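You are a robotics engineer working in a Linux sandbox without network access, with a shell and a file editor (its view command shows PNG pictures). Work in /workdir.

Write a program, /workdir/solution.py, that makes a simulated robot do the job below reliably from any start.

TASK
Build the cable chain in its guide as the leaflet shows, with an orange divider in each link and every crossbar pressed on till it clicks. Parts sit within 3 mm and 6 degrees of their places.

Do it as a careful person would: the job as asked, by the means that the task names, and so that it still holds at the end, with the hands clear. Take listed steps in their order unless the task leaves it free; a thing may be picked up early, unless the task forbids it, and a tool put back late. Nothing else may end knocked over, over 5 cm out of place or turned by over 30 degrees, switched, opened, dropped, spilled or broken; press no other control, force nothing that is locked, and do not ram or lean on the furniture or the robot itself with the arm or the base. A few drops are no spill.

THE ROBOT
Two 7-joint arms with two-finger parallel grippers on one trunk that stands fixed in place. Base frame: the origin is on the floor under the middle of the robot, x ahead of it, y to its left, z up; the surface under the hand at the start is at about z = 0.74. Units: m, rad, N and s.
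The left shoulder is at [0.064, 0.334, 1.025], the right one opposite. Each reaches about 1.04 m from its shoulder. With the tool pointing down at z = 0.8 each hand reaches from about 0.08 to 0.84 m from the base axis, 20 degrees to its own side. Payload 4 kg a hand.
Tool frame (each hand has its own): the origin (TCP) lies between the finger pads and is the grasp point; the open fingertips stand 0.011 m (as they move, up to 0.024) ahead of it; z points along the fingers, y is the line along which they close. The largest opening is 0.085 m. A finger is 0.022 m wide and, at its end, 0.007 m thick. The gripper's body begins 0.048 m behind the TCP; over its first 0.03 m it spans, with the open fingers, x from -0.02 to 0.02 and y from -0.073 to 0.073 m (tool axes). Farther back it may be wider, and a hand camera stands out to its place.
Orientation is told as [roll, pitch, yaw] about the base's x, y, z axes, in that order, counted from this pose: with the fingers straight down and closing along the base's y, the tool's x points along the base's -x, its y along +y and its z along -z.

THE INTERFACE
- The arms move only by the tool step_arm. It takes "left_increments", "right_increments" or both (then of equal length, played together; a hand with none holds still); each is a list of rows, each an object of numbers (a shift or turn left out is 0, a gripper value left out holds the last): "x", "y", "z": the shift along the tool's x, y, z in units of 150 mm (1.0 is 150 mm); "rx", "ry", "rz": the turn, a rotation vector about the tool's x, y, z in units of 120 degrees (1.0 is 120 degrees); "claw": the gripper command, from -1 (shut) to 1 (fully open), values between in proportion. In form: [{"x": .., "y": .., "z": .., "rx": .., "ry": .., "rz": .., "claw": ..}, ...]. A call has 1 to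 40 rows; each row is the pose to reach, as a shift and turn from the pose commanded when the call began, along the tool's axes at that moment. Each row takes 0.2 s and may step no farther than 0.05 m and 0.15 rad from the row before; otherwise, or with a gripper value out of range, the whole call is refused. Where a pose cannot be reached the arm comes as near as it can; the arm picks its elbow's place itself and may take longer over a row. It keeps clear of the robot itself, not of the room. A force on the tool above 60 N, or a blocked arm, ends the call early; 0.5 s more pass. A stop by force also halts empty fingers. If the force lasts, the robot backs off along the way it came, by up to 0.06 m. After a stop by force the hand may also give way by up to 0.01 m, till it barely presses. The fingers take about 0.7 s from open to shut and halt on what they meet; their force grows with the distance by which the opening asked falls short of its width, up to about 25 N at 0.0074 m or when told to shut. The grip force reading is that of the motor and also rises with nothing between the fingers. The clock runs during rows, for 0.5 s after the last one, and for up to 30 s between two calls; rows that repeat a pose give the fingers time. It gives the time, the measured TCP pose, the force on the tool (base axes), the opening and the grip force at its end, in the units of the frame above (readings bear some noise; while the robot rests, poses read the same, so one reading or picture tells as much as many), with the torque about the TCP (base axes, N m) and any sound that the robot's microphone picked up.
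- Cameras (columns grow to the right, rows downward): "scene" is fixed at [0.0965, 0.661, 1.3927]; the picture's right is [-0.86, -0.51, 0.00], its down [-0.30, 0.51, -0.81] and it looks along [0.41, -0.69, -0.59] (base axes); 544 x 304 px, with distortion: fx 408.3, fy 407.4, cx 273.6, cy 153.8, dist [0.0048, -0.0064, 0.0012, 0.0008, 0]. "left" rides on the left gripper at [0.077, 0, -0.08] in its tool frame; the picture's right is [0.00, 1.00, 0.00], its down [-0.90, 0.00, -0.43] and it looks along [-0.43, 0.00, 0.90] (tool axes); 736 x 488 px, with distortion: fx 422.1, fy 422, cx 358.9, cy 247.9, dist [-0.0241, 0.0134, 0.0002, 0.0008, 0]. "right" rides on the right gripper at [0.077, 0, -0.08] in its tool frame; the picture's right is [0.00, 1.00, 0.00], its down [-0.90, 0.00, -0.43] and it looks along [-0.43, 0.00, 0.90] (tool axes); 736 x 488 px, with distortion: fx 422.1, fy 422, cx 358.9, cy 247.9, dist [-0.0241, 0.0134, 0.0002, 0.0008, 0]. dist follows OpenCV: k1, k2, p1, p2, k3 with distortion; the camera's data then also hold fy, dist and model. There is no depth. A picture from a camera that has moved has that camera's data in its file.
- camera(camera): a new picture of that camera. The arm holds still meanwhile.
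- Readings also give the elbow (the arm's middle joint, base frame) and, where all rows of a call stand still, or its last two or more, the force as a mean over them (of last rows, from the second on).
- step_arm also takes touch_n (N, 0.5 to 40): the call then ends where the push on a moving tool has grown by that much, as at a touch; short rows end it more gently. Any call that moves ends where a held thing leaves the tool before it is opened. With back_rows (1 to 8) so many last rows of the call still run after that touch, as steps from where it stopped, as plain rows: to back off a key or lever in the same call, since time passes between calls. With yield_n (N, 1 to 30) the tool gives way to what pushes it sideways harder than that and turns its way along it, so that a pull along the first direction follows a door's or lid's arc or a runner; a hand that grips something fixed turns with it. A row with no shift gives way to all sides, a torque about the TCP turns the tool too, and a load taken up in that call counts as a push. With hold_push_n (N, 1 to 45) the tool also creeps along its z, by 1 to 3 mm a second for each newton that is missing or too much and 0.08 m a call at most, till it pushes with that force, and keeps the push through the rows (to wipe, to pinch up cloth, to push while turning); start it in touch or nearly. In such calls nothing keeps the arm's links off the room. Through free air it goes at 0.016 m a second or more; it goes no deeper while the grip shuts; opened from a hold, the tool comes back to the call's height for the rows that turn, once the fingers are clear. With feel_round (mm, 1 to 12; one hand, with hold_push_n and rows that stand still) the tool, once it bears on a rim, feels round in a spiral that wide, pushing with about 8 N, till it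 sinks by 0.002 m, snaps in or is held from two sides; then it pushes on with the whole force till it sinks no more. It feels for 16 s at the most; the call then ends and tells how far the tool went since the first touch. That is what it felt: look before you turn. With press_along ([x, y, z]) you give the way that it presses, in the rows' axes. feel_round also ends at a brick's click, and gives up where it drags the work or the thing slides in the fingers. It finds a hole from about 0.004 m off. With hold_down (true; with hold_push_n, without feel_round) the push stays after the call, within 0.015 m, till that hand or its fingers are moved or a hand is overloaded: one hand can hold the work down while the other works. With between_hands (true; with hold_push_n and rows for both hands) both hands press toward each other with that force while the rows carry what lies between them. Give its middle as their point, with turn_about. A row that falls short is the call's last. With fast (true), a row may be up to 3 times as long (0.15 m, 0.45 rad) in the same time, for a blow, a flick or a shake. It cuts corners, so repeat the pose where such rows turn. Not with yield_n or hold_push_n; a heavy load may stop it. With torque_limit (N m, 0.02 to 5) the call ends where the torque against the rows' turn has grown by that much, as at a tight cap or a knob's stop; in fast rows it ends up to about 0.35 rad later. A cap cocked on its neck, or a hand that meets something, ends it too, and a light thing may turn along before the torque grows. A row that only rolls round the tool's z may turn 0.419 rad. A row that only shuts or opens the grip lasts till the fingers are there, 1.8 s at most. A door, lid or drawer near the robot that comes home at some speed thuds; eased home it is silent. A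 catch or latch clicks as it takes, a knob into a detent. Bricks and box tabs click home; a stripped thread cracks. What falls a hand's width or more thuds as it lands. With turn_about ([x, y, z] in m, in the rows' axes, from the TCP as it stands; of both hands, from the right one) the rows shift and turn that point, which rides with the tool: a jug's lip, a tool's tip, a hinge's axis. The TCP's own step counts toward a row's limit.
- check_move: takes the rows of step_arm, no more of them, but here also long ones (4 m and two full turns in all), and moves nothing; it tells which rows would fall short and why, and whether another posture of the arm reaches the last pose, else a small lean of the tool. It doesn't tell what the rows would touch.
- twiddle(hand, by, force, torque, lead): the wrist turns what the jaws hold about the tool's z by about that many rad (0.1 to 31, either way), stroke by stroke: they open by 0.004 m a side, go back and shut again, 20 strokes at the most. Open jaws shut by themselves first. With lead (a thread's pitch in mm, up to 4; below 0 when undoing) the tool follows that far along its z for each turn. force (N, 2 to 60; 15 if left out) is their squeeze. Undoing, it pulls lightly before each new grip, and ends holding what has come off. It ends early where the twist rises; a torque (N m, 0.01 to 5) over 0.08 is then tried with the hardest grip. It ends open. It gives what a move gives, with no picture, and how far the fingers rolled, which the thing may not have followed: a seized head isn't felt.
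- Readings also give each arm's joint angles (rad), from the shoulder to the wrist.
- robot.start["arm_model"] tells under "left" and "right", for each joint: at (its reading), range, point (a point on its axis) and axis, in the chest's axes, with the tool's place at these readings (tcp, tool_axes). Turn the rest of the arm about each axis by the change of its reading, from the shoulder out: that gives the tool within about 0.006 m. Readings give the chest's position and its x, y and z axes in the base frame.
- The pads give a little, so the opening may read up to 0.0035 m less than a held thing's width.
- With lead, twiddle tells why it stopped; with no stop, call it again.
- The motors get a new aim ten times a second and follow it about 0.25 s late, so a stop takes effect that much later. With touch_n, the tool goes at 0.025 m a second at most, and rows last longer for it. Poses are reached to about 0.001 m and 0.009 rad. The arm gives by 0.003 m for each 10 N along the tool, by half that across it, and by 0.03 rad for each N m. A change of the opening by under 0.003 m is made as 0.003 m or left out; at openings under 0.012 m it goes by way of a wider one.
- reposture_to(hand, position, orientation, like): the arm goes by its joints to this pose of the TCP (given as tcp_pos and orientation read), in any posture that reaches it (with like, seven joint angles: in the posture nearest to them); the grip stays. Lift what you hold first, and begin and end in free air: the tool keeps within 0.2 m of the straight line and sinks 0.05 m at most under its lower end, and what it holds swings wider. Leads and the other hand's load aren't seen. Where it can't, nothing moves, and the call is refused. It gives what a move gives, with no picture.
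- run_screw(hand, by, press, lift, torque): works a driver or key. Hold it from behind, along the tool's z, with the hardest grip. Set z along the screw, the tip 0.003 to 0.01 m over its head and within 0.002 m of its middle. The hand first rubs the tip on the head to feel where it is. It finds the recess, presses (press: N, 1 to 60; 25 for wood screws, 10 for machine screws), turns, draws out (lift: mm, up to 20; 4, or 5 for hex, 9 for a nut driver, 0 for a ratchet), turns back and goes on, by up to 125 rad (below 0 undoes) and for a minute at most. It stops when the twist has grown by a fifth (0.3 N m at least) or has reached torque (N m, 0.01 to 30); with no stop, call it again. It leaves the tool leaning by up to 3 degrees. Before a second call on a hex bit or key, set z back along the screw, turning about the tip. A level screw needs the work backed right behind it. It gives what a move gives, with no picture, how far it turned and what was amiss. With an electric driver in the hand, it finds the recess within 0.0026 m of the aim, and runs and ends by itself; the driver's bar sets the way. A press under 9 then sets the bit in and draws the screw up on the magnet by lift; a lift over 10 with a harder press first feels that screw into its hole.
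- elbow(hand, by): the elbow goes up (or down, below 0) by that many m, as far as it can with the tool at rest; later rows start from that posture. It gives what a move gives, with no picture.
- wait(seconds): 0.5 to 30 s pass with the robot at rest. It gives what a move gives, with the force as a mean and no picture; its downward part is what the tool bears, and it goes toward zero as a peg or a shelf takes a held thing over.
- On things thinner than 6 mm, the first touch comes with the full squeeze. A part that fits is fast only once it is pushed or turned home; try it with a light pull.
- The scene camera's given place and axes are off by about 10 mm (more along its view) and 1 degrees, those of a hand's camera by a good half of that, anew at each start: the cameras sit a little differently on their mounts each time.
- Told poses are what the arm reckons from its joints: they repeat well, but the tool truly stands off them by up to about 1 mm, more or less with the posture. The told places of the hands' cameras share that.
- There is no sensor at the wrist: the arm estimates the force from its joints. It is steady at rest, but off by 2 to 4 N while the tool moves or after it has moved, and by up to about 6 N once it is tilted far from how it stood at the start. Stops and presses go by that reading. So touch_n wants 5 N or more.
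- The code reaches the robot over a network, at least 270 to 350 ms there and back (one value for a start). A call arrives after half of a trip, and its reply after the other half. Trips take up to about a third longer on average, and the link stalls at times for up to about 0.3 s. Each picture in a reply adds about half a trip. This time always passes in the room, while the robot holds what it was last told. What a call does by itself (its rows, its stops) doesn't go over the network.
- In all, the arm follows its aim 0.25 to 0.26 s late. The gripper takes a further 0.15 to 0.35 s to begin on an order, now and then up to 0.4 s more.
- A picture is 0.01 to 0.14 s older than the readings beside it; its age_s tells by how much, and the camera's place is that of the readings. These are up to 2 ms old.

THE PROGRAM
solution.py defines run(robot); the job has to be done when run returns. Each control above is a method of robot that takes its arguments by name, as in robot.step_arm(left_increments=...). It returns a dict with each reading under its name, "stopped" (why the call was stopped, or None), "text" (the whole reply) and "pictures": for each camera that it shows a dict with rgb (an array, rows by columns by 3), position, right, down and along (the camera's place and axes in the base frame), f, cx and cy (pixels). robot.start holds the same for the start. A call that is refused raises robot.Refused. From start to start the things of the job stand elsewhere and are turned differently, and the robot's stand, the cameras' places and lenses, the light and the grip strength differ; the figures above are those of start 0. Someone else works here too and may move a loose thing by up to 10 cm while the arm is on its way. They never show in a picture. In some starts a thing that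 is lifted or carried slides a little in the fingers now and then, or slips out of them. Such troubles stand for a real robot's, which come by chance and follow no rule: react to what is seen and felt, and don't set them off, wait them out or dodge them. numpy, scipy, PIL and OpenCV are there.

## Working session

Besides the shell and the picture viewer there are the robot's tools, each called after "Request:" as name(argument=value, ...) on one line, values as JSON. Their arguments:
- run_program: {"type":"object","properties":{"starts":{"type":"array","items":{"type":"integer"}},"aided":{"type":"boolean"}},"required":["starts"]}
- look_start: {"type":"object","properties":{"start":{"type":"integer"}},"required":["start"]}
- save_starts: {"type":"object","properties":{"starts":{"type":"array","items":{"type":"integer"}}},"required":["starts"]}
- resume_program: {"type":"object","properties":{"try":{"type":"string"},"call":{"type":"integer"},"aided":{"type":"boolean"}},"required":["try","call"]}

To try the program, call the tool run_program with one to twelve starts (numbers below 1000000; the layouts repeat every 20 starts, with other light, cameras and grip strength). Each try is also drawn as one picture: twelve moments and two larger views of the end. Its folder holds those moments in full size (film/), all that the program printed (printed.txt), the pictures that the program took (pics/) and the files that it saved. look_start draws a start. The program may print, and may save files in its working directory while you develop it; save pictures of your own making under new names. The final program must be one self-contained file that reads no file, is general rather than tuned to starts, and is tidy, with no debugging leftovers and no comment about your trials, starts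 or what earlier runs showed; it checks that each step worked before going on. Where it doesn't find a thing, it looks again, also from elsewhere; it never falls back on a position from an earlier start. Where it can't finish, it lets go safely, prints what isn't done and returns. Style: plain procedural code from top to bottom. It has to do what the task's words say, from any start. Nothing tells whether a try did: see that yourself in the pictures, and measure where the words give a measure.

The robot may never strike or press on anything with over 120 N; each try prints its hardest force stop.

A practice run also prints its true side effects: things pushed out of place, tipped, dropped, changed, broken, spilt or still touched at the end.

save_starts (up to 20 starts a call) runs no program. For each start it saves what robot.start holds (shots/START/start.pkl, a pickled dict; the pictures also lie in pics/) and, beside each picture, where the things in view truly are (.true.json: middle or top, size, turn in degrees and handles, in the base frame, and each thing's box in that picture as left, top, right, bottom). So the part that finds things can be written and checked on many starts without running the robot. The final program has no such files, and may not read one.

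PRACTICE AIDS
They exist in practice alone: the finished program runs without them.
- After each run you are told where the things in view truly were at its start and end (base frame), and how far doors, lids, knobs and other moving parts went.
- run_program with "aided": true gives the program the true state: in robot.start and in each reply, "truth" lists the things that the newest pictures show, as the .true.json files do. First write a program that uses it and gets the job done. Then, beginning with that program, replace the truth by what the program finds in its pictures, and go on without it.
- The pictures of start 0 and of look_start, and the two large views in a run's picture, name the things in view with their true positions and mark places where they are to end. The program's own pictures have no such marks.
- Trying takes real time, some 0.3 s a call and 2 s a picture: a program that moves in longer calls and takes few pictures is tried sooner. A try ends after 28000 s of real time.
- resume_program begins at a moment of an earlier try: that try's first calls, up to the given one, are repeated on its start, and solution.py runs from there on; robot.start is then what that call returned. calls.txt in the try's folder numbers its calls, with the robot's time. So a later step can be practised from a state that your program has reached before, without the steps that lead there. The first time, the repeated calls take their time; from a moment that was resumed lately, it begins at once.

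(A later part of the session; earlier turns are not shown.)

```bash
cd /workdir; cat src/c_see.py
```

```text
# ---------------------------------------------------------------- pictures

def told_camera(picture):
    axes = np.array([picture["right"], picture["down"], picture["along"]]).T
    return frame(picture["position"], turn_of(axes))


def make_view(picture, opening, mount, told_mount=MOUNT):
    """A picture with its tool and true camera pose, its colours relative to the table's and its edge field."""
    view = {key: picture[key] for key in ("f", "fy", "cx", "cy", "dist")}
    view["tool"] = told_camera(picture) @ inv(told_mount)
    view["camera"] = view["tool"] @ mount
    view["fingers"] = faces_of([box(*b) for b in 1000 * gripper_boxes(opening)[:6]])
    rgb = cv2.GaussianBlur(np.asarray(picture["rgb"], np.float32), (0, 0), 0.6)
    few = rgb[::4, ::4].reshape(-1, 3)
    green = (few[:, 1] + 20) / (few[:, 0] + few[:, 2] + 40)
    view["colour"] = rgb / np.maximum(np.median(few[green > np.percentile(green, 80)], axis=0), 5)
    view["image"] = np.sqrt(view["colour"] + 0.05).astype(np.float32)
    view["edges"] = edge_field(view["image"])
    view["clear"] = np.ones(rgb.shape[:2], np.float32)
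    for b in gripper_boxes(opening)[:6]:
        corners = to_pixels(view, place(inv(mount), np.array(box(*b))))
        cv2.fillConvexPoly(view["clear"], cv2.convexHull(corners.astype(np.int32)), 0)
    view["clear"] = cv2.erode(view["clear"], np.ones((11, 11)))
    return view


def in_orange(view, low=1.9, high=2.7):
    """The view with nothing left in it but how orange each pixel is, told by its ratio of red to blue."""
    colour = view["colour"] + 0.01
    image = np.dstack([np.interp(colour[..., 0] / colour[..., 2], (low, high), (0, 0.1))] * 3).astype(np.float32)
    return dict(view, image=image, edges=edge_field(image))


def edge_field(image):
    """Per pixel, the edge's strength (0 to 1) times cos and sin of twice its normal's angle."""
    gx = cv2.Sobel(image, cv2.CV_32F, 1, 0, scale=1 / 8)
    gy = cv2.Sobel(image, cv2.CV_32F, 0, 1, scale=1 / 8)
    xx, yy, xy = (gx * gx).sum(-1), (gy * gy).sum(-1), (gx * gy).sum(-1)
    return np.dstack([xx - yy, 2 * xy]) / (xx + yy + EDGE ** 2)[..., None]


def to_pixels(view, Q):
    z = np.maximum(Q[..., 2], 1e-3)
    x, y = Q[..., 0] / z, Q[..., 1] / z
    k1, k2, p1, p2, k3 = view["dist"]
    r = np.minimum(x * x + y * y, 2)
    gain = 1 + r * (k1 + r * (k2 + r * k3))
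    return np.stack([view["f"] * (x * gain + 2 * p1 * x * y + p2 * (r + 2 * x * x)) + view["cx"],
                     view["fy"] * (y * gain + p1 * (r + 2 * y * y) + 2 * p2 * x * y) + view["cy"]], -1)


def in_picture(view, uv, rim=5):
    return ((uv > rim) & (uv < np.array(view["image"].shape[1::-1]) - 1 - rim)).all(-1)


def sample(image, uv, how=cv2.INTER_LINEAR):
    return cv2.remap(image, uv.astype(np.float32), None, how, borderMode=cv2.BORDER_REPLICATE)


def hidden(faces, eye, points, grow=-3e-5):
    """Which points lie behind one of the solids as seen from the eye."""
    out = np.zeros(len(points), bool)
    for F in faces:
        rate = (points - eye) @ F[:, :3].T
        share = (grow - F[:, :3] @ eye - F[:, 3]) / np.where(np.abs(rate) < 1e-12, 1e-12, rate)
        out |= np.where(rate < 0, share, 0).max(1) < np.where(rate >= 0, share, 1).min(1).clip(None, 1)
    return out


def in_sight(view, item, points, others):
    """Indices of the item's points that the picture shows."""
    eye, world = view["camera"][:3, 3], place(item["pose"], points)
    shown = np.flatnonzero(in_picture(view, to_pixels(view, place(inv(view["camera"]), world))))
    screens = [(item["shape"]["faces"], item["pose"], -3e-5)]
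    if item["kind"] not in ("pads", "divider ends"):
        screens.append((view["fingers"], view["tool"], 5e-4))
    screens += [(o["shape"]["faces"], o["pose"], -3e-5) for o in others if o is not item
                and apart(o["pose"], item["pose"])[0] < o["shape"]["radius"] + item["shape"]["radius"] + 0.04]
    for faces, pose, grow in screens:
        if len(shown):
            back = inv(pose)
            shown = shown[~hidden(faces, place(back, eye), place(back, world[shown]), grow)]
    return shown


def outline(view, item, others):
    """Points and directions of the item's edges in the picture, a few pixels apart."""
    shape, local = item["shape"], inv(view["camera"]) @ item["pose"]
    stride = max(1, int(3.5 * norm(local[:3, 3]) / view["f"] / shape["step"] + 0.5))
    points, ways = shape["points"][::stride], shape["ways"][::stride]
    rays = points - inv(local)[:3, 3]
    sideways = np.abs((rays * ways).sum(1)) < 0.96 * norm(rays, axis=1)
    points, ways = points[sideways], ways[sideways]
    shown = in_sight(view, item, points, others)
    return points[shown], ways[shown]


def project(view, poses, points, ways):
    """Pixels and unit normals of edge points, for one pose or a stack of them."""
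    local = inv(view["camera"]) @ poses
    turned = np.swapaxes(local[..., :3, :3], -1, -2)
    Q = points @ turned + local[..., None, :3, 3]
    uv = to_pixels(view, Q)
    along = to_pixels(view, Q + 1e-3 * ways @ turned) - uv
    return uv, along[..., ::-1] * [1, -1] / (norm(along, axis=-1, keepdims=True) + 1e-9)


def edge_scores(views, item, poses, others=(), blur=0.7):
    """For each pose, how well the pictures' edges bear the item out, and how many points tell."""
    total, count = np.zeros(len(poses)), 0
    for view in views:
        points, ways = outline(view, item, others)
        if len(points) >= 8:
            uv, n = project(view, poses, points, ways)
            field = sample(cv2.GaussianBlur(view["edges"], (0, 0), blur), uv)
            agree = field[..., 0] * (n[..., 0] ** 2 - n[..., 1] ** 2) + field[..., 1] * 2 * n[..., 0] * n[..., 1]
            total += (agree * in_picture(view, uv, 0)).sum(1)
            count += len(points)
    return total / max(count, 1), count


def nearest_edges(view, uv, normals, reach):
    """Offsets along the normals to the likeliest edge within reach (pixels), and weights for them."""
    steps = np.arange(-reach - 1, reach + 1.01, 0.25)
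    line = uv[:, None] + steps[:, None] * normals[:, None]
    along = (normals[:, ::-1] * [1, -1])[:, None]
    profile = sum(sample(view["image"], line + k * along, cv2.INTER_CUBIC) for k in (-1.5, 0, 1.5)) / 3
    slope, steps = norm(profile[:, 4:] - profile[:, :-4], axis=-1), steps[3:-3]
    before, peak, after = slope[:, :-2], slope[:, 1:-1], slope[:, 2:]
    merit = ((peak >= before) & (peak > after)) * np.sqrt(peak) * np.exp(-0.5 * (steps / (0.6 * reach)) ** 2)
    best = np.arange(len(uv)), merit.argmax(1)
    bend = np.minimum(before[best] - 2 * peak[best] + after[best], -1e-9)
    offsets = steps[best[1]] + 0.125 * np.clip((before[best] - after[best]) / bend, -1, 1)
    return offsets, np.clip(peak[best] / EDGE - 0.4, 0, 1) * (merit[best] > 0)


def edge_terms(view, item, points, ways, reach):
    """Normal equations for the small move of the item that brings its outline on to the picture's edges."""
    if len(points) < 8:
        return np.zeros((6, 6)), np.zeros(6)
    uv, normals = project(view, item["pose"], points, ways)
    misfit, weights = nearest_edges(view, uv, normals, reach)
    weights = weights / (1 + (misfit / (0.3 * reach)) ** 2)
    local = inv(view["camera"]) @ item["pose"]
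    Q = place(local, points)
    slopes = np.c_[normals, -(normals * Q[:, :2]).sum(1) / Q[:, 2]] * view["f"] / Q[:, 2:]
    slopes = np.c_[slopes @ local[:3, :3], np.cross(points, slopes @ local[:3, :3])]
    return (slopes.T * weights) @ slopes, (slopes.T * weights) @ misfit


def fit(views, item, slack, others=(), reaches=(4, 3, 2, 2), axes=None):
    """Moves the item on to its edges; slack is the doubt in its pose, along and about the axes (or its own)."""
    first = item["pose"]
    twist = np.eye(6) if axes is None else adjoint(inv(axes) @ first)
    prior = twist.T @ np.diag(1 / np.array(slack) ** 2) @ twist
    seen = [(view, *outline(view, item, others)) for view in views]
    for reach in np.repeat(reaches, 2):
        off = inv(first) @ item["pose"]
        terms = [edge_terms(view, item, points, ways, reach) for view, points, ways in seen]
        change = np.linalg.solve(prior + sum(H for H, _ in terms),
                                 sum(g for _, g in terms) - prior @ np.r_[off[:3, 3], turn_of(off)])
        item["pose"] = item["pose"] @ frame(change[:3], change[3:])


def pose_grid(*spans):
    """Small poses on a grid; each span is (axis 0 to 5, half width, step)."""
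    axes = [np.arange(-round(half / step), round(half / step) + 1) * step for _, half, step in spans]
    values = np.zeros((int(np.prod([len(a) for a in axes])), 6))
    values[:, [span[0] for span in spans]] = np.stack(np.meshgrid(*axes), -1).reshape(len(values), -1)
    poses = np.tile(np.eye(4), (len(values), 1, 1))
    poses[:, :3, :3] = Rotation.from_rotvec(values[:, 3:]).as_matrix()
    poses[:, :3, 3] = values[:, :3]
    return poses


def search(views, item, spans, blur, others=()):
    """Moves the item to the pose of a grid round it that the edges bear out best."""
    poses = item["pose"] @ pose_grid(*spans)
    item["pose"] = poses[edge_scores(views, item, poses, others, blur)[0].argmax()]


def support(views, item, others=()):
    """How well the pictures show the item where it is thought to be, from 0 to 1."""
    score, count = edge_scores(views, item, item["pose"][None], others)
    return score[0] * min(1.0, count / 30)


def corner_shift(shape, A, B):
    """How far the corners of the shape's box lie apart between two poses."""
    corners = np.c_[shape["low"], shape["high"]].ravel()[CORNERS]
    return norm(place(A, corners) - place(B, corners), axis=1)


def distinct(shape, poses, count, by):
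    """The first so many of the poses that differ by more than the given distance."""
    chosen = []
    for pose in poses:
        if len(chosen) < count and all(corner_shift(shape, pose, other).max() > by for other in chosen):
            chosen.append(pose)
    return chosen


def locate(views, item, poses, slack, others=(), blur=2, axes=None):
    """Fits the item from its own pose and from the likeliest of the given ones; keeps the best and rates it."""
    likeliest = poses[np.argsort(-edge_scores(views, item, poses, others, blur)[0])[:150]]
    rated = []
    for pose in distinct(item["shape"], [item["pose"], *likeliest], 5, 0.002):
        trial = thing(item["kind"], pose)
        fit(views, trial, slack, others, axes=axes)
        moved = corner_shift(item["shape"], trial["pose"], item["pose"]).mean()
        rated.append((support(views, trial, others) - 3 * moved - 0.03 * bool(rated), trial["pose"]))
    score, item["pose"] = max(rated, key=lambda pair: pair[0])
    return score


def true_mount(views):
    """Where the camera truly sits in the tool frame, told by the open finger pads in its pictures."""
    views = [dict(view, camera=MOUNT, tool=np.eye(4)) for view in views]
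    pads = thing("pads", np.eye(4))
    search(views[:3], pads, [(0, 0.018, 0.002), (1, 0.014, 0.002), (2, 0.028, 0.002)], 5)
    search(views[:3], pads, [(axis, 0.0024, 0.0004) for axis in range(3)], 1.5)
    fit(views, pads, [0.01] * 6, reaches=(5, 4, 3, 3))
    return inv(pads["pose"]) @ MOUNT


def refined_mount(views, things):
    """The mount corrected so that one camera's views also agree on the things found; they are corrected too."""
    seen = [(view, item, *outline(view, item, things)) for view in views
            for item in things + [thing("pads", view["tool"])] if item["kind"] not in ("divider", "leaflet")]
    for reach in (4, 4, 3, 3, 2, 2):
        H, g = np.eye(6) / 0.01 ** 2, np.zeros(6)
        for view, item, points, ways in seen:
            terms, twist = edge_terms(view, item, points, ways, reach), adjoint(inv(item["pose"]) @ view["camera"])
            H, g = H + twist.T @ terms[0] @ twist, g - twist.T @ terms[1]
        change = np.linalg.solve(H, g)
        for view in views:
            view["camera"] = view["camera"] @ frame(change[:3], change[3:])
    return inv(views[0]["tool"]) @ views[0]["camera"]


# ---------------------------------------------------------------- finding things

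# kind: yaws to try (from, to, step, in degrees) and the least support that counts
FINDING = {"guide": (-135, -45, 1, 0.4), "leaflet": (-135, -45, 1, 0.45), "rack": (0, 180, 1.5, 0.33),
           "link": (0, 360, 4, 0.34), "end bracket": (0, 360, 4, 0.38), "crossbar": (0, 180, 5, 0.48)}


def map_points(z):
    x, y = np.meshgrid(np.arange(*MAP_X, CELL), np.arange(*MAP_Y, CELL))
    return np.dstack([x, y, np.full_like(x, TABLE + z)])


def laid_out(view, z):
    """Pixels of the map's points at a height over the table, and which of them the picture shows."""
    uv = to_pixels(view, place(inv(view["camera"]), map_points(z)))
    return uv, in_picture(view, uv) & (sample(view["clear"], uv) > 0.99)


def edge_maps(views):
    """For each of some heights, the spectrum of the mean edge field of the pictures laid out on that plane."""
    maps = []
    for z in LAYERS:
        total, count = 0, 0.3
        for view in views:
            uv, shown = laid_out(view, z)
            fine = edge_field(sample(view["image"], cv2.resize(uv, None, fx=2, fy=2)))
            total = total + cv2.resize(fine, shown.shape[::-1], interpolation=cv2.INTER_AREA) * shown[..., None]
            count = count + shown
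        maps.append(fft.fft2(((total[..., 0] + 1j * total[..., 1]) / count).astype(np.complex64)))
    return maps


def guesses(maps, kind, yaws, count, nearest):
    """The poses on the table, beyond x = nearest, at which the kind's level edges match the maps best."""
    shape = SHAPES[kind]
    points, ways = shape["points"], shape["ways"]
    eyes = [np.array([np.cos(a), np.sin(a), 2.0]) for a in np.arange(8) * np.pi / 4 + 0.3]
    weights = np.mean([~hidden(shape["faces"], eye, points) for eye in eyes], axis=0) * (np.abs(ways[:, 2]) < 0.1)
    middle = (shape["low"] + shape["high"]) / 2 * [1, 1, 0]
    spots = (points - middle) @ [1, 1j, 0] / CELL
    normals = -(ways @ [1, 1j, 0]) ** 2 * weights
    best, best_yaw = np.zeros(maps[0].shape), np.zeros(maps[0].shape)
    for yaw in yaws:
        turned, spectrum = spots * np.exp(1j * yaw), 0
        for z, layer in zip(LAYERS, maps):
            near = np.abs(points[:, 2] - z) < 0.004
            if near.any():
                stamp = np.zeros(layer.shape, np.complex64)
                where = np.rint(turned.imag[near]).astype(int), np.rint(turned.real[near]).astype(int)
                np.add.at(stamp, where, normals[near] * np.exp(2j * yaw))
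                spectrum = spectrum + layer * fft.fft2(stamp).conj()
        score = fft.ifft2(spectrum).real
        best_yaw[score > best] = yaw
        best = np.maximum(best, score)
    best[:, np.arange(*MAP_X, CELL) < nearest] = 0
    peaks = np.argwhere(best == cv2.dilate(best, np.ones((5, 5))))
    peaks = peaks[np.argsort(-best[tuple(peaks.T)])[:count]]
    return [flat(MAP_X[0] + CELL * j, MAP_Y[0] + CELL * i, TABLE, best_yaw[i, j]) @ frame(-middle)
            for i, j in peaks]


def looks_right(views, item, others=()):
    """Whether the item's surface has the colour of its kind in the pictures."""
    skin = item["shape"]["skin"][::len(item["shape"]["skin"]) // 300 + 1]
    found = [np.ones((1, 3))]
    for view in views:
        points = place(inv(view["camera"]) @ item["pose"], skin[in_sight(view, item, skin, others)])
        if len(points):
            found.append(sample(view["colour"], to_pixels(view, points)[None])[0])
    red, green, blue = np.median(np.vstack(found), axis=0)
    return {"link": green < 0.75 and red < 1.5 * green, "crossbar": green > 0.6 and blue > 1.19 * green,
            "end bracket": red < 1.4 * green, "divider": red > (2.3 if "rack" in item else 1.5) * blue,
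            "rack": red > 1.35 * green, "guide": green > 1, "leaflet": green > 1}[item["kind"]]


def overlap(one, other):
    """Whether two things would take up the same room."""
    if apart(one["pose"], other["pose"])[0] > one["shape"]["radius"] + other["shape"]["radius"]:
        return False
    for a, b in ((one, other), (other, one)):
        local = place(inv(b["pose"]) @ a["pose"], a["shape"]["skin"])
        if ((local > b["shape"]["low"] + 0.002) & (local < b["shape"]["high"] - 0.002)).all(1).mean() > 0.15:
            return True
    return False


def find(views, maps, kind, count, known, nearest):
    """Up to so many things of a kind that stand on the table, clear of the known ones."""
    first, last, step, least = FINDING[kind]
    rated = []
    for pose in guesses(maps, kind, np.radians(np.arange(first, last, step)), 2 * count + 8, nearest):
        item = thing(kind, pose)
        if not any(overlap(item, other) for other in known):
            if kind == "leaflet":
                search(views, item, [(0, 0.024, 0.004), (1, 0.01, 0.002), (5, 0.02, 0.01)], 1.5)
            fit(views, item, ON_TABLE, known, reaches=(4, 3, 2))
            if looks_right(views, item, known):
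                rated.append((support(views, item, known), item))
    found = []
    for score, item in sorted(rated, key=lambda pair: -pair[0]):
        if score > least and len(found) < count and not any(overlap(item, other) for other in found):
            found.append(item)
    return found


def green_map(views):
    """Where on the map most of the pictures show the table's green."""
    ayes, count = 0, 0
    for view in views:
        uv, shown = laid_out(view, 0)
        red, green, blue = np.moveaxis(sample(cv2.blur(view["colour"], (3, 3)), uv), -1, 0)
        ayes = ayes + shown * (red + blue < 2.22 * green) * (red < 1.2 * green)
        count = count + shown
    return ayes > 0.5 * count


def table_bounds(views):
    """The table's near edge (x) and the wall that ends it on the right (y), from where its green ends."""
    table, x, y = green_map(views), np.arange(*MAP_X, CELL), np.arange(*MAP_Y, CELL)
    near = x[np.argmax(table[np.abs(y) < 0.35].mean(0) > 0.5)]
    rows = table[:, (x > near) & (x < near + 0.3)].mean(1) > 0.5
    return near, y[np.argmax(rows)]


def clutter(views, things):
    """The spots (x, y) that show neither the bare table nor one of the things."""
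    spots = map_points(0)[cv2.dilate(green_map(views).astype(np.uint8), np.ones((3, 3))) == 0, :2]
    skins = np.vstack([place(item["pose"], item["shape"]["skin"])[:, :2] for item in things])
    return spots[cKDTree(skins).query(spots)[0] > 0.03]
```

```bash
cd /workdir; cat src/c_stray.py src/d_arm.py
```

```text
# ---------------------------------------------------------------- finding parts that lie anyhow

# kind: the kinds whose colour can be taken for its own
ALIKE = {"link": ("link", "end bracket", "leaflet"), "end bracket": ("link", "guide", "crossbar", "leaflet"),
         "divider": ("divider", "leaflet"), "crossbar": ("crossbar", "leaflet")}
SQUARE = Rotation.create_group("O").as_matrix()


def on_open_table(cell, points):
    """Which points lie over the table and not behind the leaflet."""
    local = place(inv(of_kind(cell["things"], "leaflet")[0]["pose"]), points)
    x, y = points[..., 0], points[..., 1]
    behind = (np.abs(local[..., 0]) < 0.21) & (local[..., 1] > 0)
    return (x > cell["edge"] + 0.003) & (x < 1.0) & (y > cell["wall"] + 0.003) & (y < 0.45) & ~behind


def off_clutter(cell, points):
    return cKDTree(cell["clutter"]).query(points[..., :2], distance_upper_bound=0.01)[0] > 0.008


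def covered(view, things):
    """Which pixels show one of the things."""
    mask = np.zeros(view["clear"].shape, np.uint8)
    for item in things:
        for solid in item["shape"]["solids"]:
            corners = place(inv(view["camera"]) @ item["pose"], solid)
            if corners[:, 2].min() > 0.01:
                cv2.fillConvexPoly(mask, cv2.convexHull(to_pixels(view, corners).astype(np.int32)), 1)
    return cv2.dilate(mask, np.ones((4, 4))) > 0


def with_evidence(cell, view, kind):
    """The view with, per pixel, 1 where only a missing part of the kind fits, -1 where none can be, else 0."""
    red, green, blue = np.moveaxis(view["colour"] + 0.01, -1, 0)
    if kind == "divider":
        # glare makes a divider as pale as the rack's wood, so only deep orange counts on the rack
        evidence = np.where(covered(view, of_kind(cell["things"], "rack")),
                            np.interp(red / green, (1.75, 2.05), (-0.2, 1)),
                            np.interp(red / blue, (1.3, 1.7, 2.4), (-1, 0.6, 1)))
    else:
        shade = {"link": green < 0.7, "end bracket": green > 0.4, "crossbar": (green > 0.6) & (blue > 0.99 * red)}
        evidence = np.where((red + blue > 2.17 * green) & (red < 1.45 * green) & shade[kind], 1.0, -1.0)
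    v, u = np.indices(evidence.shape)
    rays = np.dstack([(u - view["cx"]) / view["f"], (v - view["cy"]) / view["fy"], np.ones(u.shape)])
    rays, eye = rays @ view["camera"][:3, :3].T, view["camera"][:3, 3]
    beyond = ~on_open_table(cell, eye + rays * (TABLE - eye[2]) / np.minimum(rays[..., 2:], -1e-3))
    evidence[beyond] = evidence[beyond].clip(None, 0)
    screened = covered(view, cell["things"])
    evidence[screened] = evidence[screened].clip(-0.2)
    evidence[covered(view, [item for item in cell["things"] if item["kind"] in ALIKE[kind]])] = 0
    return dict(view, evidence=cv2.GaussianBlur(evidence.astype(np.float32), (0, 0), 1.5))


def votes(views, points):
    """The mean evidence for a table of points, over the pictures that show them."""
    total, count = 0, 0.7
    for view in views:
        uv = to_pixels(view, place(inv(view["camera"]), points))
        shown = in_picture(view, uv) * sample(view["clear"], uv)
        total, count = total + shown * sample(view["evidence"], uv), count + shown
    return total / count


def likely_spots(cell, views, kind):
    """The places on the table where most of the kind's colour is not accounted for."""
    spots = map_points(0)
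    mass = np.max([votes(views, map_points(z)) for z in (0.003, 0.012, 0.024, 0.04)], axis=0)
    mass = (mass - 0.15).clip(0) * on_open_table(cell, spots) * off_clutter(cell, spots)
    mass = cv2.GaussianBlur(mass, (0, 0), 0.4 * SHAPES[kind]["radius"] / CELL)
    peaks = np.argwhere((mass == cv2.dilate(mass, np.ones((21, 21)))) & (mass > 0.01))
    return [spots[i, j] for i, j in peaks[np.argsort(-mass[tuple(peaks.T)])[:6]]]


def jiggled(shape, poses, shift, turn, random):
    """The poses moved at random about the shape's middle; none sinks into the table."""
    moved = poses.copy()
    moved[:, :3, :3] = Rotation.from_rotvec(random.normal(0, turn, (len(poses), 3))).as_matrix() @ poses[:, :3, :3]
    moved[:, :3, 3] += (poses - moved)[:, :3, :3] @ shape["middle"] + random.normal(0, shift, (len(poses), 3))
    moved[:, 2, 3] = np.maximum(moved[:, 2, 3], TABLE - (moved[:, 2, :3] @ shape["hull"].T).min(1))
    return moved


def relief(things, spot):
    """The heights of the upright things round a spot, as a picture of 200 by 200 mm."""
    heights = np.zeros((200, 200), np.float32)
    solids = [place(item["pose"], solid) for item in things for solid in item["shape"]["solids"]
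              if item["kind"] != "leaflet" and tilt_of(item["pose"]) < 0.1]
    for solid in sorted(solids, key=lambda solid: solid[:, 2].max()):
        corners = np.rint(1000 * (solid - spot)[:, :2] + 100).astype(np.int32)
        cv2.fillConvexPoly(heights, cv2.convexHull(corners), solid[:, 2].max() - 0.0015)
    return cv2.erode(heights, np.ones((3, 3)))


def colour_merit(scene, shape, poses):
    """How well the evidence covers the shape at each pose; lower poses are likelier, but not those within things."""
    skin = shape["skin"][::len(shape["skin"]) // 120]
    points = skin @ np.swapaxes(poses[:, :3, :3], 1, 2) + poses[:, None, :3, 3]
    heights = sample(scene["relief"], 1000 * (points - scene["spot"])[..., :2] + 100, cv2.INTER_NEAREST)
    within = points[..., 2] < heights
    return (votes(scene["views"], points) - 3 * (points[..., 2] - TABLE) - 1.5 * within).mean(1)


def colour_guesses(scene, shape, free, random):
    """Poses near the scene's spot that fit the evidence: any if free is 1, those flat on the table if it is 0."""
    shift, turn = np.array([1, 1, free]), np.array([free, free, 1])
    poses = np.tile(frame(scene["spot"] - (0, 0, 0.1)), (960, 1, 1))
    poses[:, :3, :3] = np.tile(SQUARE, (40, 1, 1))
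    poses[:, :3, 3] -= poses[:, :3, :3] @ shape["middle"]
    poses = jiggled(shape, poses, 0.2 * shape["radius"] * shift, turn, random)
    poses[:, 2, 3] += free * random.uniform(0, max(scene["relief"][70:130, 70:130].max() - TABLE, 0), len(poses))
    merits = colour_merit(scene, shape, poses)
    for size in np.geomspace(1, 0.1, 40):
        trials = jiggled(shape, poses, 0.006 * size * shift, 0.25 * size * turn, random)
        tried = colour_merit(scene, shape, trials)
        poses[tried > merits], merits = trials[tried > merits], np.maximum(tried, merits)
    return distinct(shape, poses[np.argsort(-merits)], 16 if free else 8, 0.2 * shape["radius"])


def pose_anyhow(views, kind, spot, known):
    """How well the pictures bear out a part of the kind near the spot, however it lies, and that part."""
    shape, random, rated = SHAPES[kind], np.random.default_rng(0), []
    views = [view for view in views if in_picture(view, to_pixels(view, place(inv(view["camera"]), spot)), 30)]
    scene = {"views": views, "spot": spot, "relief": relief(known, spot)}
    for pose in [T for free in (0, 1) if views for T in colour_guesses(scene, shape, free, random)]:
        item = thing(kind, pose)
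        for size, blur in ((1, 2.5), (0.5, 1.5)):
            trials = jiggled(shape, np.tile(item["pose"], (600, 1, 1)), 0.002 * size, 0.07 * size, random)
            trials[0] = item["pose"]
            item["pose"] = trials[edge_scores(views, item, trials, known, blur)[0].argmax()]
        fit(views, item, [0.004] * 3 + [0.1] * 3, known, reaches=(3, 2, 2))
        merit = colour_merit(scene, shape, item["pose"][None])[0]
        rated.append((support(views, item, known) + 0.3 * (merit - 0.4), item))
    score, item = max(rated, key=lambda pair: pair[0], default=(0, thing(kind, frame(spot))))
    rest = on_table(shape, settled(shape, item["pose"]), *middle_of(item)[:2])
    if corner_shift(shape, rest, item["pose"]).max() < 0.003:
        item["pose"] = rest
    if kind == "divider" and tilt_of(item["pose"]) > np.pi / 2:
        # a divider's two ends are alike
        item["pose"] = item["pose"] @ frame((0, 0, 0.03), (np.pi, 0, 0))
    return score, item


# ---------------------------------------------------------------- arm model

def read_arm(start, hand):
    model = start["arm_model"][hand]
    chest = np.eye(4)
    chest[:3, :3] = np.array(start["chest axes"]).T
    chest[:3, 3] = start["chest position"]
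    tool = np.eye(4)
    tool[:3, :3] = Rotation.from_matrix(np.array(model["tool_axes"]).T).as_matrix()
    tool[:3, 3] = model["tcp"]
    axes = np.array(model["axis"]) @ chest[:3, :3].T
    return {"at": np.array(model["at"]), "range": np.array(model["range"]),
            "axes": axes / norm(axes, axis=1)[:, None],
            "points": place(chest, np.array(model["point"])), "tool": chest @ tool}


def forward(arm, joints):
    """Tool pose, Jacobian and joint places for the given joint angles."""
    R, t = np.eye(3), np.zeros(3)
    axes, points = np.empty((7, 3)), np.empty((7, 3))
    for i, angle in enumerate(joints - arm["at"]):
        axes[i] = R @ arm["axes"][i]
        points[i] = R @ arm["points"][i] + t
        R = R @ cv2.Rodrigues(arm["axes"][i] * angle)[0]
        t = points[i] - R @ arm["points"][i]
    T = np.eye(4)
    T[:3] = R @ arm["tool"][:3]
    T[:3, 3] += t
    return T, np.vstack([np.cross(axes, T[:3, 3] - points).T, axes.T]), points


def solve_joints(arm, joints, goal):
    """Nearest joint angles that put the tool at a close-by goal, or None."""
    for _ in range(6):
        T, J, _ = forward(arm, joints)
        error = np.r_[goal[:3, 3] - T[:3, 3], cv2.Rodrigues(goal[:3, :3] @ T[:3, :3].T)[0].ravel()]
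        if norm(error) < 5e-4:
            return joints
        joints = joints + J.T @ np.linalg.solve(J @ J.T + 1e-6 * np.eye(6), error)
    return None


def paced(arm, joints, last, poses):
    """The poses, with more between them where a joint would turn fast, each with its joint angles or None."""
    waiting = list(poses)[::-1]
    while waiting:
        reached = solve_joints(arm, joints, waiting[-1])
        distance, angle = apart(last, waiting[-1])
        if (reached is None or np.abs(reached - joints)[:6].max() > 0.11) and distance + 0.3 * angle > 0.007:
            waiting.append(between(last, waiting[-1], 0.6 * distance + 1e-6, 0.6 * angle + 1e-6)[0])
        else:
            last, joints = waiting.pop(), joints if reached is None else reached
            yield last, reached


def swivelled(arm, joints, by):
    """The posture with the same tool pose and the elbow swung so far round the shoulder-wrist line."""
    goal, _, points = forward(arm, joints)
    line = (points[5] - points[1]) / norm(points[5] - points[1])
    count = int(abs(by) / 0.04) + 1
    for _ in range(count):
        _, J, points = forward(arm, joints)
        free = np.linalg.svd(J)[2][-1]
        side = np.cross(line, points[3] - points[1])
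        rate = (forward(arm, joints + 1e-3 * free)[2][3] - points[3]) @ side / (side @ side) / 1e-3
        joints = solve_joints(arm, joints + free * by / count / rate, goal)
        if joints is None:
            return None
    return joints
```

```bash
cd /workdir; pkill -f t48.py; cat src/e_move.py src/f_plan.py
```

```text
# ---------------------------------------------------------------- moving

class Trouble(Exception):
    """A step did not go as planned."""


def reading(cell, hand, name):
    return cell["reply"][f"{hand}_{name}"]


def joints_of(cell, hand):
    return np.array(reading(cell, hand, "joint angles"))


def measured(cell, hand):
    T = np.eye(4)
    T[:3, :3] = Rotation.from_euler("xyz", reading(cell, hand, "orientation")).as_matrix()
    T[:3, 3] = reading(cell, hand, "tcp_pos")
    return T @ TOOL_DOWN


def command(cell, name, **arguments):
    """Calls one of the robot's controls and keeps its reply; gives why it was stopped, if it was."""
    try:
        cell["reply"] = getattr(cell["robot"], name)(**arguments)
    except cell["robot"].Refused as refusal:
        raise Trouble(f"a move was refused: {refusal}")
    cell["clicks"] += "snap" in str(cell["reply"].get("heard"))
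    return cell["reply"]["stopped"]


def send(cell, hand, poses, opening=None, **options):
    """Plays the poses as rows and keeps track of the pose that the arm is left aiming at."""
    begin = cell["aim"][hand]
    rows = []
    for T in poses:
        local = inv(begin) @ T
        values = np.r_[local[:3, 3] / 0.15, turn_of(local) / np.radians(120)]
        rows.append(dict(zip(("x", "y", "z", "rx", "ry", "rz"), values.tolist())))
        if opening is not None:
            rows[-1]["claw"] = 2 * opening / WIDEST - 1
    stopped = command(cell, "step_arm", **{f"{hand}_increments": rows}, **options)
    now, aim = measured(cell, hand), poses[-1].copy()
    if stopped and "row's line" in stopped:
        line = aim[:3, 3] - begin[:3, 3]
        aim[:3, 3] = begin[:3, 3] + line * ((now[:3, 3] - begin[:3, 3]) @ line / max(line @ line, 1e-12))
    elif stopped:
        aim = now
    cell["aim"][hand] = aim
    return stopped


def travel(cell, hand, poses, opening=None):
    """Follows poses through free air."""
    poses = [T for T, _ in paced(cell["arms"][hand], joints_of(cell, hand), cell["aim"][hand], poses)]
    for first in range(0, len(poses), 18):
        piece = poses[first:first + 18]
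        if first + 18 >= len(poses):
            piece = piece + piece[-1:]
        stopped = send(cell, hand, piece, opening)
        if stopped:
            raise Trouble(f"the {hand} arm was stopped: {stopped}")
    if apart(measured(cell, hand), poses[-1])[0] > 0.008:
        cell["aim"][hand] = measured(cell, hand)
        raise Trouble(f"the {hand} arm fell short")


def set_posture(cell, hand, goal, joints):
    orientation = Rotation.from_matrix((goal @ TOOL_DOWN)[:3, :3]).as_euler("xyz")
    stopped = command(cell, "reposture_to", hand=hand, position=goal[:3, 3].tolist(),
                      orientation=orientation.tolist(), like=joints.tolist())
    cell["aim"][hand] = measured(cell, hand) if stopped else goal
    if stopped:
        raise Trouble(f"the {hand} arm was stopped: {stopped}")


# ---------------------------------------------------------------- planning

HOME = {"left": tool_at(0.50, 0.32, 1.10, 2.6), "right": tool_at(0.50, -0.30, 1.10, 2.6)}
PARK = {"left": tool_at(0.42, 0.42, 1.10, 2.6), "right": tool_at(0.38, -0.31, 1.10, 2.6)}
POSTURE = {"left": [0, 0.3, 0, 1.3, 0, 1.5, 0.5], "right": [0.3, 0.32, 0.35, 1.33, -0.1, 1.53, -0.5]}
SWIVELS = {"left": (0, 0.4, -0.4), "right": (0, -0.35, -0.7, 0.3)}
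ARM_ROOM = np.array([0.09, 0.09, 0.09, 0.09, 0.08, 0.075, 0.07, 0.07, 0.055, 0.05, 0, 0])
COLUMN = (-0.05, 0.0)
MIDDLE = (0.5, 0.0)
REACH = 0.722
HOVER = 0.065
LIFT = 0.055

# kind: how far the fingertips go past the point of a pinch and how far they stay above the part's foot, and the
# pinches: the axis to close along, the point midway between the two faces, their distance (all in mm)
GRIPS = {"link": (11, 13, [(1, (-4, 0, 24), 58), (1, (-14, 0, 24), 58)]),
         "end bracket": (11, 13, [(1, (-8, 0, 24), 58)]),
         "divider": (10, 12, [(1, (0, 0, 22), 4)]),
         "crossbar": (4.5, 4.5, [(1, (0, 0, 12), 58)])}
# further pinches, good only for moving a part about or turning it
PINCHES = {"link": [(1, (-4, 0, 10), 58), (2, (0, -26, 17), 34), (2, (0, 26, 17), 34)]
           + [(1, (0, y, z), 6.5) for y in (-25.75, 25.75) for z in (24, 10)],
           "end bracket": [(1, (-8, 0, 10), 58), (2, (-8, -22, 17), 34), (2, (-8, 22, 17), 34),
                           (0, (-1.5, 0, 24), 5), (2, (22, -20, 1.5), 3), (2, (22, 20, 1.5), 3)],
           "divider": [(0, (0, 0, z), 20) for z in (21, 15, 9)] + [(2, (x, 0, 15), 30) for x in (0, -5, 5)]
           + [(1, (0, 0, 8), 4)],
           "crossbar": [(0, (0, y, 12), 18) for y in (0, -18, 18)] + [(1, (x, 0, 12), 58) for x in (-5, 5)]}
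CLOSING = [frame(turn=(0, 0, np.pi / 2)), np.eye(4), frame(turn=(np.pi / 2, 0, 0))]


def off_foot(part, pose, point, tips):
    """The tool pose (in the part's frame) drawn up along the pads till the fingertips clear the part's foot."""
    floor, tool = foot(part["shape"], part["pose"]), part["pose"] @ pose
    margin = np.clip(place(part["pose"], point)[2] - floor - 0.006, 0.0007, GRIPS[part["kind"]][1] / 1000)
    up = tool[2, :3] * [1, 0, 1]
    return pose @ frame(up / (up @ up) * max(floor + margin - place(tool, tips)[:, 2].min(), 0))


def grasps(part, goal, way):
    """Ways to hold a part till it is at the goal; if the way is "askew", off square to its faces."""
    depth, _, pinches = GRIPS[part["kind"]]
    pinches = pinches + ([] if way == "build" else PINCHES[part["kind"]])
    slants = list(product(np.arange(-3, 4) * 0.23, (0, -0.2, 0.2))) if way == "askew" else [(0, 0)]
    skin, ends, found = part["shape"]["skin"], (part, dict(part, pose=goal)), []
    for (rank, (axis, point, width)), flip, angle in product(enumerate(pinches), (0, np.pi), range(48)):
        point, width = np.array(point) / 1000, width / 1000
        square = CLOSING[axis] @ tool_at(0, 0, 0, flip, angle * np.pi / 24)
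        if (max(np.pi - tilt_of(end["pose"] @ square) for end in ends) > (0.8 if way == "build" else 1.06)
                or way == "askew" and width > 0.03):
            continue
        up = part["pose"][2, :3]
        for skew, roll in slants:
            span = width / np.cos(skew) + 0.022 * np.tan(abs(skew)) + 0.01 * abs(roll)
            opening = max(span + 0.01, 0.02)
            tips = np.vstack([gripper_boxes(w)[:2, CORNERS].reshape(-1, 3) for w in (width, opening)])
            pose = (frame(point, skew * up) @ frame(turn=roll * np.cross(square[:3, 1], up)) @ square
                    @ frame((0, 0, depth / 1000 - tip_ahead(width))))
            for end in ends:
                pose = off_foot(end, pose, point, tips)
            tools = part["pose"] @ pose, goal @ pose
            cost = sum(1.5 * (np.pi - tilt_of(T)) ** 2 + 0.2 * max(-T[2, 0], 0) for T in tools)
            if all(gaps(gripper_boxes(w), pose, skin).min() > 0 for w in (span + 0.001, opening)):
                found.append({"pose": pose, "width": width, "span": span, "opening": opening,
                              "cost": cost + 0.1 * min(rank, 3) + 2 * abs(skew) + 4 * abs(roll)})
    return found


def skeleton(points, tool):
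    """Points along the arm, from the shoulder to the TCP."""
    knots = np.array([points[1], points[3], points[5], tool[:3, 3]])
    share = np.array([0.25, 0.5, 0.75, 1])[:, None]
    return np.vstack([a + (b - a) * share for a, b in zip(knots, knots[1:])])


def gaps(boxes, pose, cloud):
    """For each box in the pose's frame, its distance to the nearest of the points."""
    local = place(inv(pose), cloud)
    local = local[(np.abs(local) < 0.21).all(1)][:, None]
    outside = np.maximum(boxes[:, 0::2] - local, local - boxes[:, 1::2]).clip(0)
    return np.sqrt((outside ** 2).sum(-1).min(0, initial=1.0))


def surroundings(cell, hand, but=None):
    """What a hand has to keep clear of: the things on the table, the leaflet, the wall, the other arm."""
    clouds = {"low": [np.zeros((1, 3))], "leaflet": [np.zeros((1, 3))]}
    for item in cell["things"]:
        if item is not but:
            clouds["leaflet" if item["kind"] == "leaflet" else "low"].append(
                place(item["pose"], item["shape"]["skin"]))
    room = {name: np.vstack(parts) for name, parts in clouds.items()}
    other = HANDS[1 - HANDS.index(hand)]
    tool, _, points = forward(cell["arms"][other], cell["parked"][other])
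    room.update(arm=cell["arms"][hand], tree=cKDTree(room["leaflet"]), other=skeleton(points, tool),
                plan=cKDTree(room["low"][:, :2]), top=max(room["low"][:, 2].max(), TABLE), edge=cell["edge"],
                wall=cell["wall"], guide=next((t["pose"][0, 3] for t in cell["things"]), 0.6), berth=cell["berth"])
    return room


def hand_clear(room, tool, opening, held=None, fingers=True):
    """Whether the gripper, and what it holds (shape, pose in the tool frame), touch nothing at this pose."""
    boxes = gripper_boxes(opening)
    corners = place(tool, boxes[:, CORNERS])
    need = np.array([0.002] * 4 + [0.004] * 2 + [0.008] * 5)
    slack = room["berth"] * np.interp(tool[2, 3] - TABLE, (0.05, 0.12), (0.007, 0.015))
    if (corners[..., 1].min() < room["wall"] + slack - 0.003 or gaps(boxes, tool, room["leaflet"]).min() < slack
            or (corners[..., 2].min(1) < TABLE + need - 0.0015).any()):
        return False
    if held:
        bounds = np.c_[held[0]["low"], held[0]["high"]].reshape(1, 6)
        if (place(tool @ held[1], bounds[0, CORNERS])[:, 1].min() < room["wall"] + 0.004
                or gaps(bounds, tool @ held[1], room["leaflet"])[0] < 0.008
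                or foot(held[0], tool @ held[1]) < room["top"] + 0.002):
            return False
    low = corners[..., 2].min(1) < room["top"] + need
    low[:4] &= fingers
    return not low.any() or (gaps(boxes[low], tool, room["low"]) > need[low]).all()


def arm_clear(room, joints, tool, spare):
    """Whether the arm, in this posture, keeps off the room and off its limits; spare is 1 for a wide berth."""
    if joints is None:
        return False
    bones, (low, high) = skeleton(forward(room["arm"], joints)[2], tool), room["arm"]["range"].T
    need = ARM_ROOM - 0.015 * (1 - spare)
    return (min(joints[3], joints[5]) > 0.1 + 0.2 * spare
            and np.minimum(joints - low, high - joints).min() > 0.03 + 0.07 * spare
            and (bones[:, 1] - need > room["wall"]).all() and (room["tree"].query(bones)[0] > need).all()
            and norm(bones[:, None] - room["other"], axis=-1).min() > 0.15 + 0.02 * spare
            and norm(bones[:, :2] - COLUMN, axis=1).min() > 0.15 + 0.02 * spare)


def follow(room, joints, poses, opening, held=None, fingers=True, spare=1):
    """The joint angles after these poses, or None if the arm cannot follow them or would touch something."""
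    for tool, joints in paced(room["arm"], joints, forward(room["arm"], joints)[0], poses):
        if not (arm_clear(room, joints, tool, spare) and hand_clear(room, tool, opening, held, fingers)):
            return None
    return joints


def exposure(room, poses, held):
    """How much of a carry leads over other things, the chain or the table's edge, where a fall does harm."""
    spots = np.array([(tool @ held[1])[:2, 3] for tool in poses])
    near = np.clip((held[0]["radius"] + 0.03 - room["plan"].query(spots)[0]) / 0.03, 0, 1)
    chain = np.clip((0.07 - np.abs(spots[:, 0] - room["guide"])) / 0.03, 0, 1) * near
    return (0.15 + near + 2 * chain + 5 * (spots[:, 0] < room["edge"] + 0.07)).sum()


def route(room, joints, start, end, opening, held=None):
    """Free poses from start to end, straight or by way of the open table, and the joints there."""
    def moved(T, x, y, z):
        return frame((x, y, z) - T[:3, 3]) @ T

    (x0, y0, z0), (x1, y1, z1) = start[:3, 3], end[:3, 3]
    x, z = min(room["guide"] - 0.03, 0.55), (z0 + z1) / 2
    ways = [[]]
    for y in np.clip([y1, y0, (y0 + y1) / 2], -0.25, 0.25):
        middle = [moved(start, x, y, z), moved(end, x, y, z)]
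        ways += [middle, [moved(start, min(x, x0), y0, z0)] + middle + [moved(end, min(x, x1), y1, z1)]]
    if held:
        lane = min(x1, room["guide"] - 0.095)
        exits = [(x0 + 0.07 * np.cos(a), y0 + 0.07 * np.sin(a)) for a in np.arange(8) * np.pi / 4]
        ways += [[moved(start, *spot, z0), moved(end, lane, y1, z1)]
                 for spot in exits + [(lane, y0), (lane, y1), (lane, max(y0, -0.2)), (lane, min(y0, 0.2))]]
    paths = []
    for way, long_way in product(ways, (False, True)):
        knots = [start] + way + [end]
        paths.append([T for k in range(len(knots) - 1)
                      for T in swing(knots[k], knots[k + 1], long_way and k == len(way) // 2)])
    for poses in sorted(paths, key=lambda path: exposure(room, path, held)) if held else paths:
        reached = follow(room, joints, poses, opening, held)
        if reached is not None:
            return poses, reached
    return None, None


def stretch(arm, tool):
    """Distance from the shoulder to the wrist for a tool pose."""
    return norm(place(tool @ inv(arm["tool"]), arm["points"][5]) - arm["points"][1])


def hover_over(tool):
    return tool @ frame((0, 0, HOVER / tool[2, 2]))


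def approaches(cell, room, hand, pick, lifted, opening):
    """The postures in which the arm can take hold and lift, each with the route there and the joints after it."""
    found, hover = [], hover_over(pick)
    if all(hand_clear(room, tool, opening) for tool in between(hover, pick, 0.01, 1)[::-1]):
        for posture in cell["postures"][hand]:
            poses, joints = route(room, posture, HOME[hand], hover, opening)
            joints = follow(room, joints, swing(hover, pick) + swing(pick, lifted), opening) if poses else None
            found += [] if joints is None else [(posture, poses, joints)]
    return found


def delivery(room, joints, step):
    """The route on which the lifted part can be carried, if the arm can also put it down and leave."""
    grasp, put = step["grasp"], step["goal"] @ step["grasp"]["pose"]
    building = step["way"] == "build"
    leave = step["above"] if building else hover_over(put)
    if hand_clear(room, put, grasp["opening"], fingers=not building):
        held = (step["part"]["shape"], inv(grasp["pose"]))
        carry, joints = route(room, joints, step["lifted"], step["above"], grasp["width"], held)
        if carry:
            down = swing(step["above"], put) + swing(put, leave)
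            joints = follow(room, joints, down, grasp["opening"], fingers=not building)
        if joints is not None and route(room, joints, leave, PARK[step["hand"]], grasp["opening"])[0]:
            return carry
    return None


def plan(cell, part, goals, way):
    """The easiest way to bring a part to one of the goals, played through on the arm model, or None."""
    rooms = {hand: surroundings(cell, hand, but=part) for hand in HANDS}
    level = max(TABLE + LIFT, rooms["left"]["top"] + 0.012) + 0.02 * (tilt_of(part["pose"]) > 0.5)
    rises = [level - foot(part["shape"], T) for T in (part["pose"], goals[0])]
    options = []
    for (hand, room), grasp in product(rooms.items(), grasps(part, goals[0], way)):
        pick = part["pose"] @ grasp["pose"]
        far = max(stretch(room["arm"], T) for T in (pick, raised(pick, rises[0]), hover_over(pick)))
        failures = sum(np.less(apart(pick, tool), (0.01, 0.3)).all() for tool in cell["failed"])
        for goal in goals if far < REACH else []:
            put = goal @ grasp["pose"]
            farthest = max(far, stretch(room["arm"], put), stretch(room["arm"], raised(put, rises[1])))
            cost = grasp["cost"] + 12 * max(farthest - 0.67, 0) + farthest + 0.02 * apart(pick, put)[1]
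            if farthest < REACH:
                options.append((cost + 0.3 * failures, {
                    "hand": hand, "part": part, "grasp": grasp, "goal": goal, "way": way,
                    "lifted": raised(pick, rises[0]), "above": raised(put, rises[1])}))
    ways, tries = {}, 0
    for _, step in sorted(options, key=lambda option: option[0]):
        hand, grasp = step["hand"], step["grasp"]
        if (hand, id(grasp)) not in ways:
            ways[hand, id(grasp)] = approaches(cell, rooms[hand], hand, part["pose"] @ grasp["pose"],
                                               step["lifted"], grasp["opening"])
        for posture, approach, joints in ways[hand, id(grasp)]:
            carry, tries = delivery(rooms[hand], joints, step), tries + 1
            if carry:
                return dict(step, posture=posture, approach=approach, carry=carry)
        if tries > 600:
            break
    return None


def fingertip_poses(room, contact):
    """Free tool poses, upright ones first, that set the shut fingertips on a point."""
    tips = gripper_boxes(0)[:2, CORNERS].reshape(-1, 3)
    outward = np.arctan2(*(contact - room["arm"]["points"][1])[1::-1])
    for lean, yaw, spin in product((0.2, 0.4, 0.6, 0.7, 0.8, 0.9), sorted(range(-30, 31), key=abs), range(40)):
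        tool = tool_at(0, 0, 0, outward + 0.035 * yaw, lean) @ flat(0, 0, 0, spin * np.pi / 20)
        ends = place(tool, tips)
        tool = frame(contact - ends[ends[:, 2] < ends[:, 2].min() + 0.001].mean(0)) @ tool
        if max(stretch(room["arm"], T) for T in (tool, hover_over(tool))) < REACH and hand_clear(room, tool, 0):
            yield tool


def drag_shifts(cell, room, skin, contact):
    """Free shifts, best first, by which a part with these surface points can be drawn without tipping over."""
    base = ConvexHull(skin[skin[:, 2] < skin[:, 2].min() + 0.001, :2]).equations
    shifts = []
    for length, angle in product((0.07, 0.15), np.arange(16) * np.pi / 8):
        way = np.array([np.cos(angle), np.sin(angle), 0])
        bearing = contact + 0.85 * (contact[2] - TABLE) * way
        if ((base @ (*bearing[:2], 1) < 0).all() and on_open_table(cell, skin + 1.2 * length * way).all()
                and all(room["plan"].query((skin + s * way)[:, :2])[0].min() > 0.003
                        for s in np.linspace(0.1, 1, 10) * length)):
            shifts.append(length * way)
    return sorted(shifts, key=lambda shift: norm((contact + shift)[:2] - MIDDLE))[:6]


def plan_drag(cell, part):
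    """A way to draw a flat part that cannot be gripped toward the open table, or None."""
    hand = "left" if part["pose"][1, 3] > 0 else "right"
    room, skin = surroundings(cell, hand, but=part), place(part["pose"], part["shape"]["skin"])
    top = skin[skin[:, 2] > skin[:, 2].max() - 0.001]
    middle = (top.min(0) + top.max(0)) / 2
    away = np.r_[middle[:2] - MIDDLE, 0]
    for behind in (0.003, 0, -0.003) if len(top) > 0.15 * len(skin) else ():
        contact = middle + behind * away / norm(away)
        shifts = drag_shifts(cell, room, skin, contact)
        for tool in fingertip_poses(room, contact) if shifts else []:
            for (posture, approach, joints), shift in product(approaches(cell, room, hand, tool, tool, 0), shifts):
                hover, end, leave = hover_over(tool), frame(shift) @ tool, frame(shift) @ hover_over(tool)
                joints = follow(room, joints, swing(tool, end) + swing(end, leave), 0)
                if joints is not None and route(room, joints, leave, PARK[hand], 0)[0]:
                    return {"hand": hand, "part": part, "way": "drag", "goal": frame(shift) @ part["pose"],
                            "grasp": {"pose": inv(part["pose"]) @ tool, "opening": 0}, "posture": posture,
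                            "approach": approach, "lifted": hover, "above": leave, "carry": swing(hover, leave)}
    return None


def astray(part):
    """Whether a loose part does anything but stand upright on the table or in the rack."""
    return tilt_of(part["pose"]) > 0.1 or part["pose"][2, 3] > TABLE + 0.002 and "rack" not in part


def in_the_way(part, guide):
    """Whether a loose part takes up room that the chain or the fingers that build it need."""
    x, y, z = place(inv(guide["pose"]) @ part["pose"], part["shape"]["skin"]).T
    return ((x > -0.03) & (x < 0.345) & (np.abs(y) < np.where(z > 0.016, 0.048, 0.033))).any()


def turns(part):
    """Ways to have a part turned when it is let go, first those from which it settles most nearly upright."""
    shape, pose, tilt = part["shape"], part["pose"], tilt_of(part["pose"])
    axes = [np.cross(pose[:3, 2], (0, 0, 1))] if tilt < 2.6 else [s * pose[:3, k] for k in (1, 0) for s in (1, -1)]
    rated = []
    for axis, angle in product(axes, [tilt, *np.radians(np.arange(120, 30, -10))] if tilt > 0.01 else []):
        turned, less = (frame(turn=a * axis / norm(axis)) @ pose for a in (angle, angle - 0.15))
        rest = settled(shape, turned)
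        left, fall = tilt_of(rest), apart(rest, turned)[1]
        sure = fall < 0.06 or abs(tilt_of(settled(shape, less)) - left) < 0.2
        if angle <= tilt and sure and left < max(tilt - 0.7, 0.1):
            rated.append((left + 0.5 * fall, turned))
    return [turned for _, turned in sorted(rated, key=lambda pair: pair[0])]


def free_spots(cell, part, turned):
    """Poses on the open table, within easy reach of both hands, in which the part could be set down."""
    room = surroundings(cell, "left", but=part)
    spots = np.array(list(product(np.arange(cell["edge"] + 0.06, room["guide"] + 0.12, 0.01),
                                  np.arange(-0.35, 0.4, 0.01))))
    radius = norm((place(turned, part["shape"]["hull"]) - place(turned, part["shape"]["middle"]))[:, :2], axis=1).max()
    free = cKDTree(np.vstack([room["low"][:, :2], room["leaflet"][:, :2], cell["clutter"]])).query(spots)[0] - radius
    cost = np.abs(spots - (0.46, 0)) @ (1, 0.5) + 4 * (0.05 - free).clip(0)
    chosen = []
    for spot in spots[free > 0.015][np.argsort(cost[free > 0.015])]:
        if len(chosen) < 3 and all(norm(spot - other) > 0.07 for other in chosen):
            chosen.append(spot)
    return [on_table(part["shape"], flat(0, 0, 0, yaw) @ turned, *spot)
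            for spot in chosen for yaw in np.arange(8) * np.pi / 4]


def plan_step(cell, kind, goals):
    """What to do next: set right a part that lies amiss, build one in, or move one to where it can be taken."""
    def misses(part):
        return sum(norm(tool[:3, 3] - middle_of(part)) < 0.04 for tool in cell["failed"]) // 2

    loose = sorted((item for item in cell["things"] if item["kind"] in GRIPS and not item["built"]),
                   key=lambda item: -item["pose"][1, 3])
    amiss = [part for part in loose if astray(part) or in_the_way(part, cell["things"][0])]
    ready = [part for part in of_kind(loose, kind) if not astray(part)]
    jobs = [(part, "build") for part in ready if in_the_way(part, cell["things"][0])]
    jobs += [(part, way) for part in amiss for way in ("turn", "move", "askew", "drag")]
    jobs += [(part, way) for way in ("build", "move", "askew", "drag") for part in ready]
    for berth, (part, way) in product((1, 0.55), sorted(jobs, key=lambda job: misses(job[0]))):
        cell["berth"] = berth
        for turned in turns(part) if way == "turn" else [settled(part["shape"], part["pose"])]:
            places = goals if way == "build" else free_spots(cell, part, turned)
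            step = plan_drag(cell, part) if way == "drag" else places and plan(cell, part, places, way)
            if step:
                return step
    return None


def slot_pose(guide, kind, number):
    """Where a part belongs; links, dividers and crossbars are numbered from 1 at the fixed bracket."""
    x, z = {"link": (56 * number - 28, 4), "end bracket": (302, 4),
            "divider": (56 * number, 8), "crossbar": (56 * number, 29)}[kind]
    return guide @ frame((x / 1000, 0, z / 1000))


def new_cell(start):
    """All that the program knows; things[0] is the guide."""
    cell = {"reply": start, "things": [], "links": [], "held": None, "failed": [], "clicks": 0, "berth": 1,
            "wall": -0.47, "edge": 0.2, "clutter": np.zeros((0, 2)), "mounts": {}, "told": {},
            "arms": {hand: read_arm(start, hand) for hand in HANDS}, "postures": {}, "parked": {}}
    cell["aim"] = {hand: measured(cell, hand) for hand in HANDS}
    for hand, arm in cell["arms"].items():
        joints = solve_joints(arm, np.array(POSTURE[hand]), HOME[hand])
        cell["postures"][hand] = [swivelled(arm, joints, by) for by in SWIVELS[hand]]
        for tool in swing(HOME[hand], PARK[hand]):
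            joints = solve_joints(arm, joints, tool)
        cell["parked"][hand] = joints
    return cell
```

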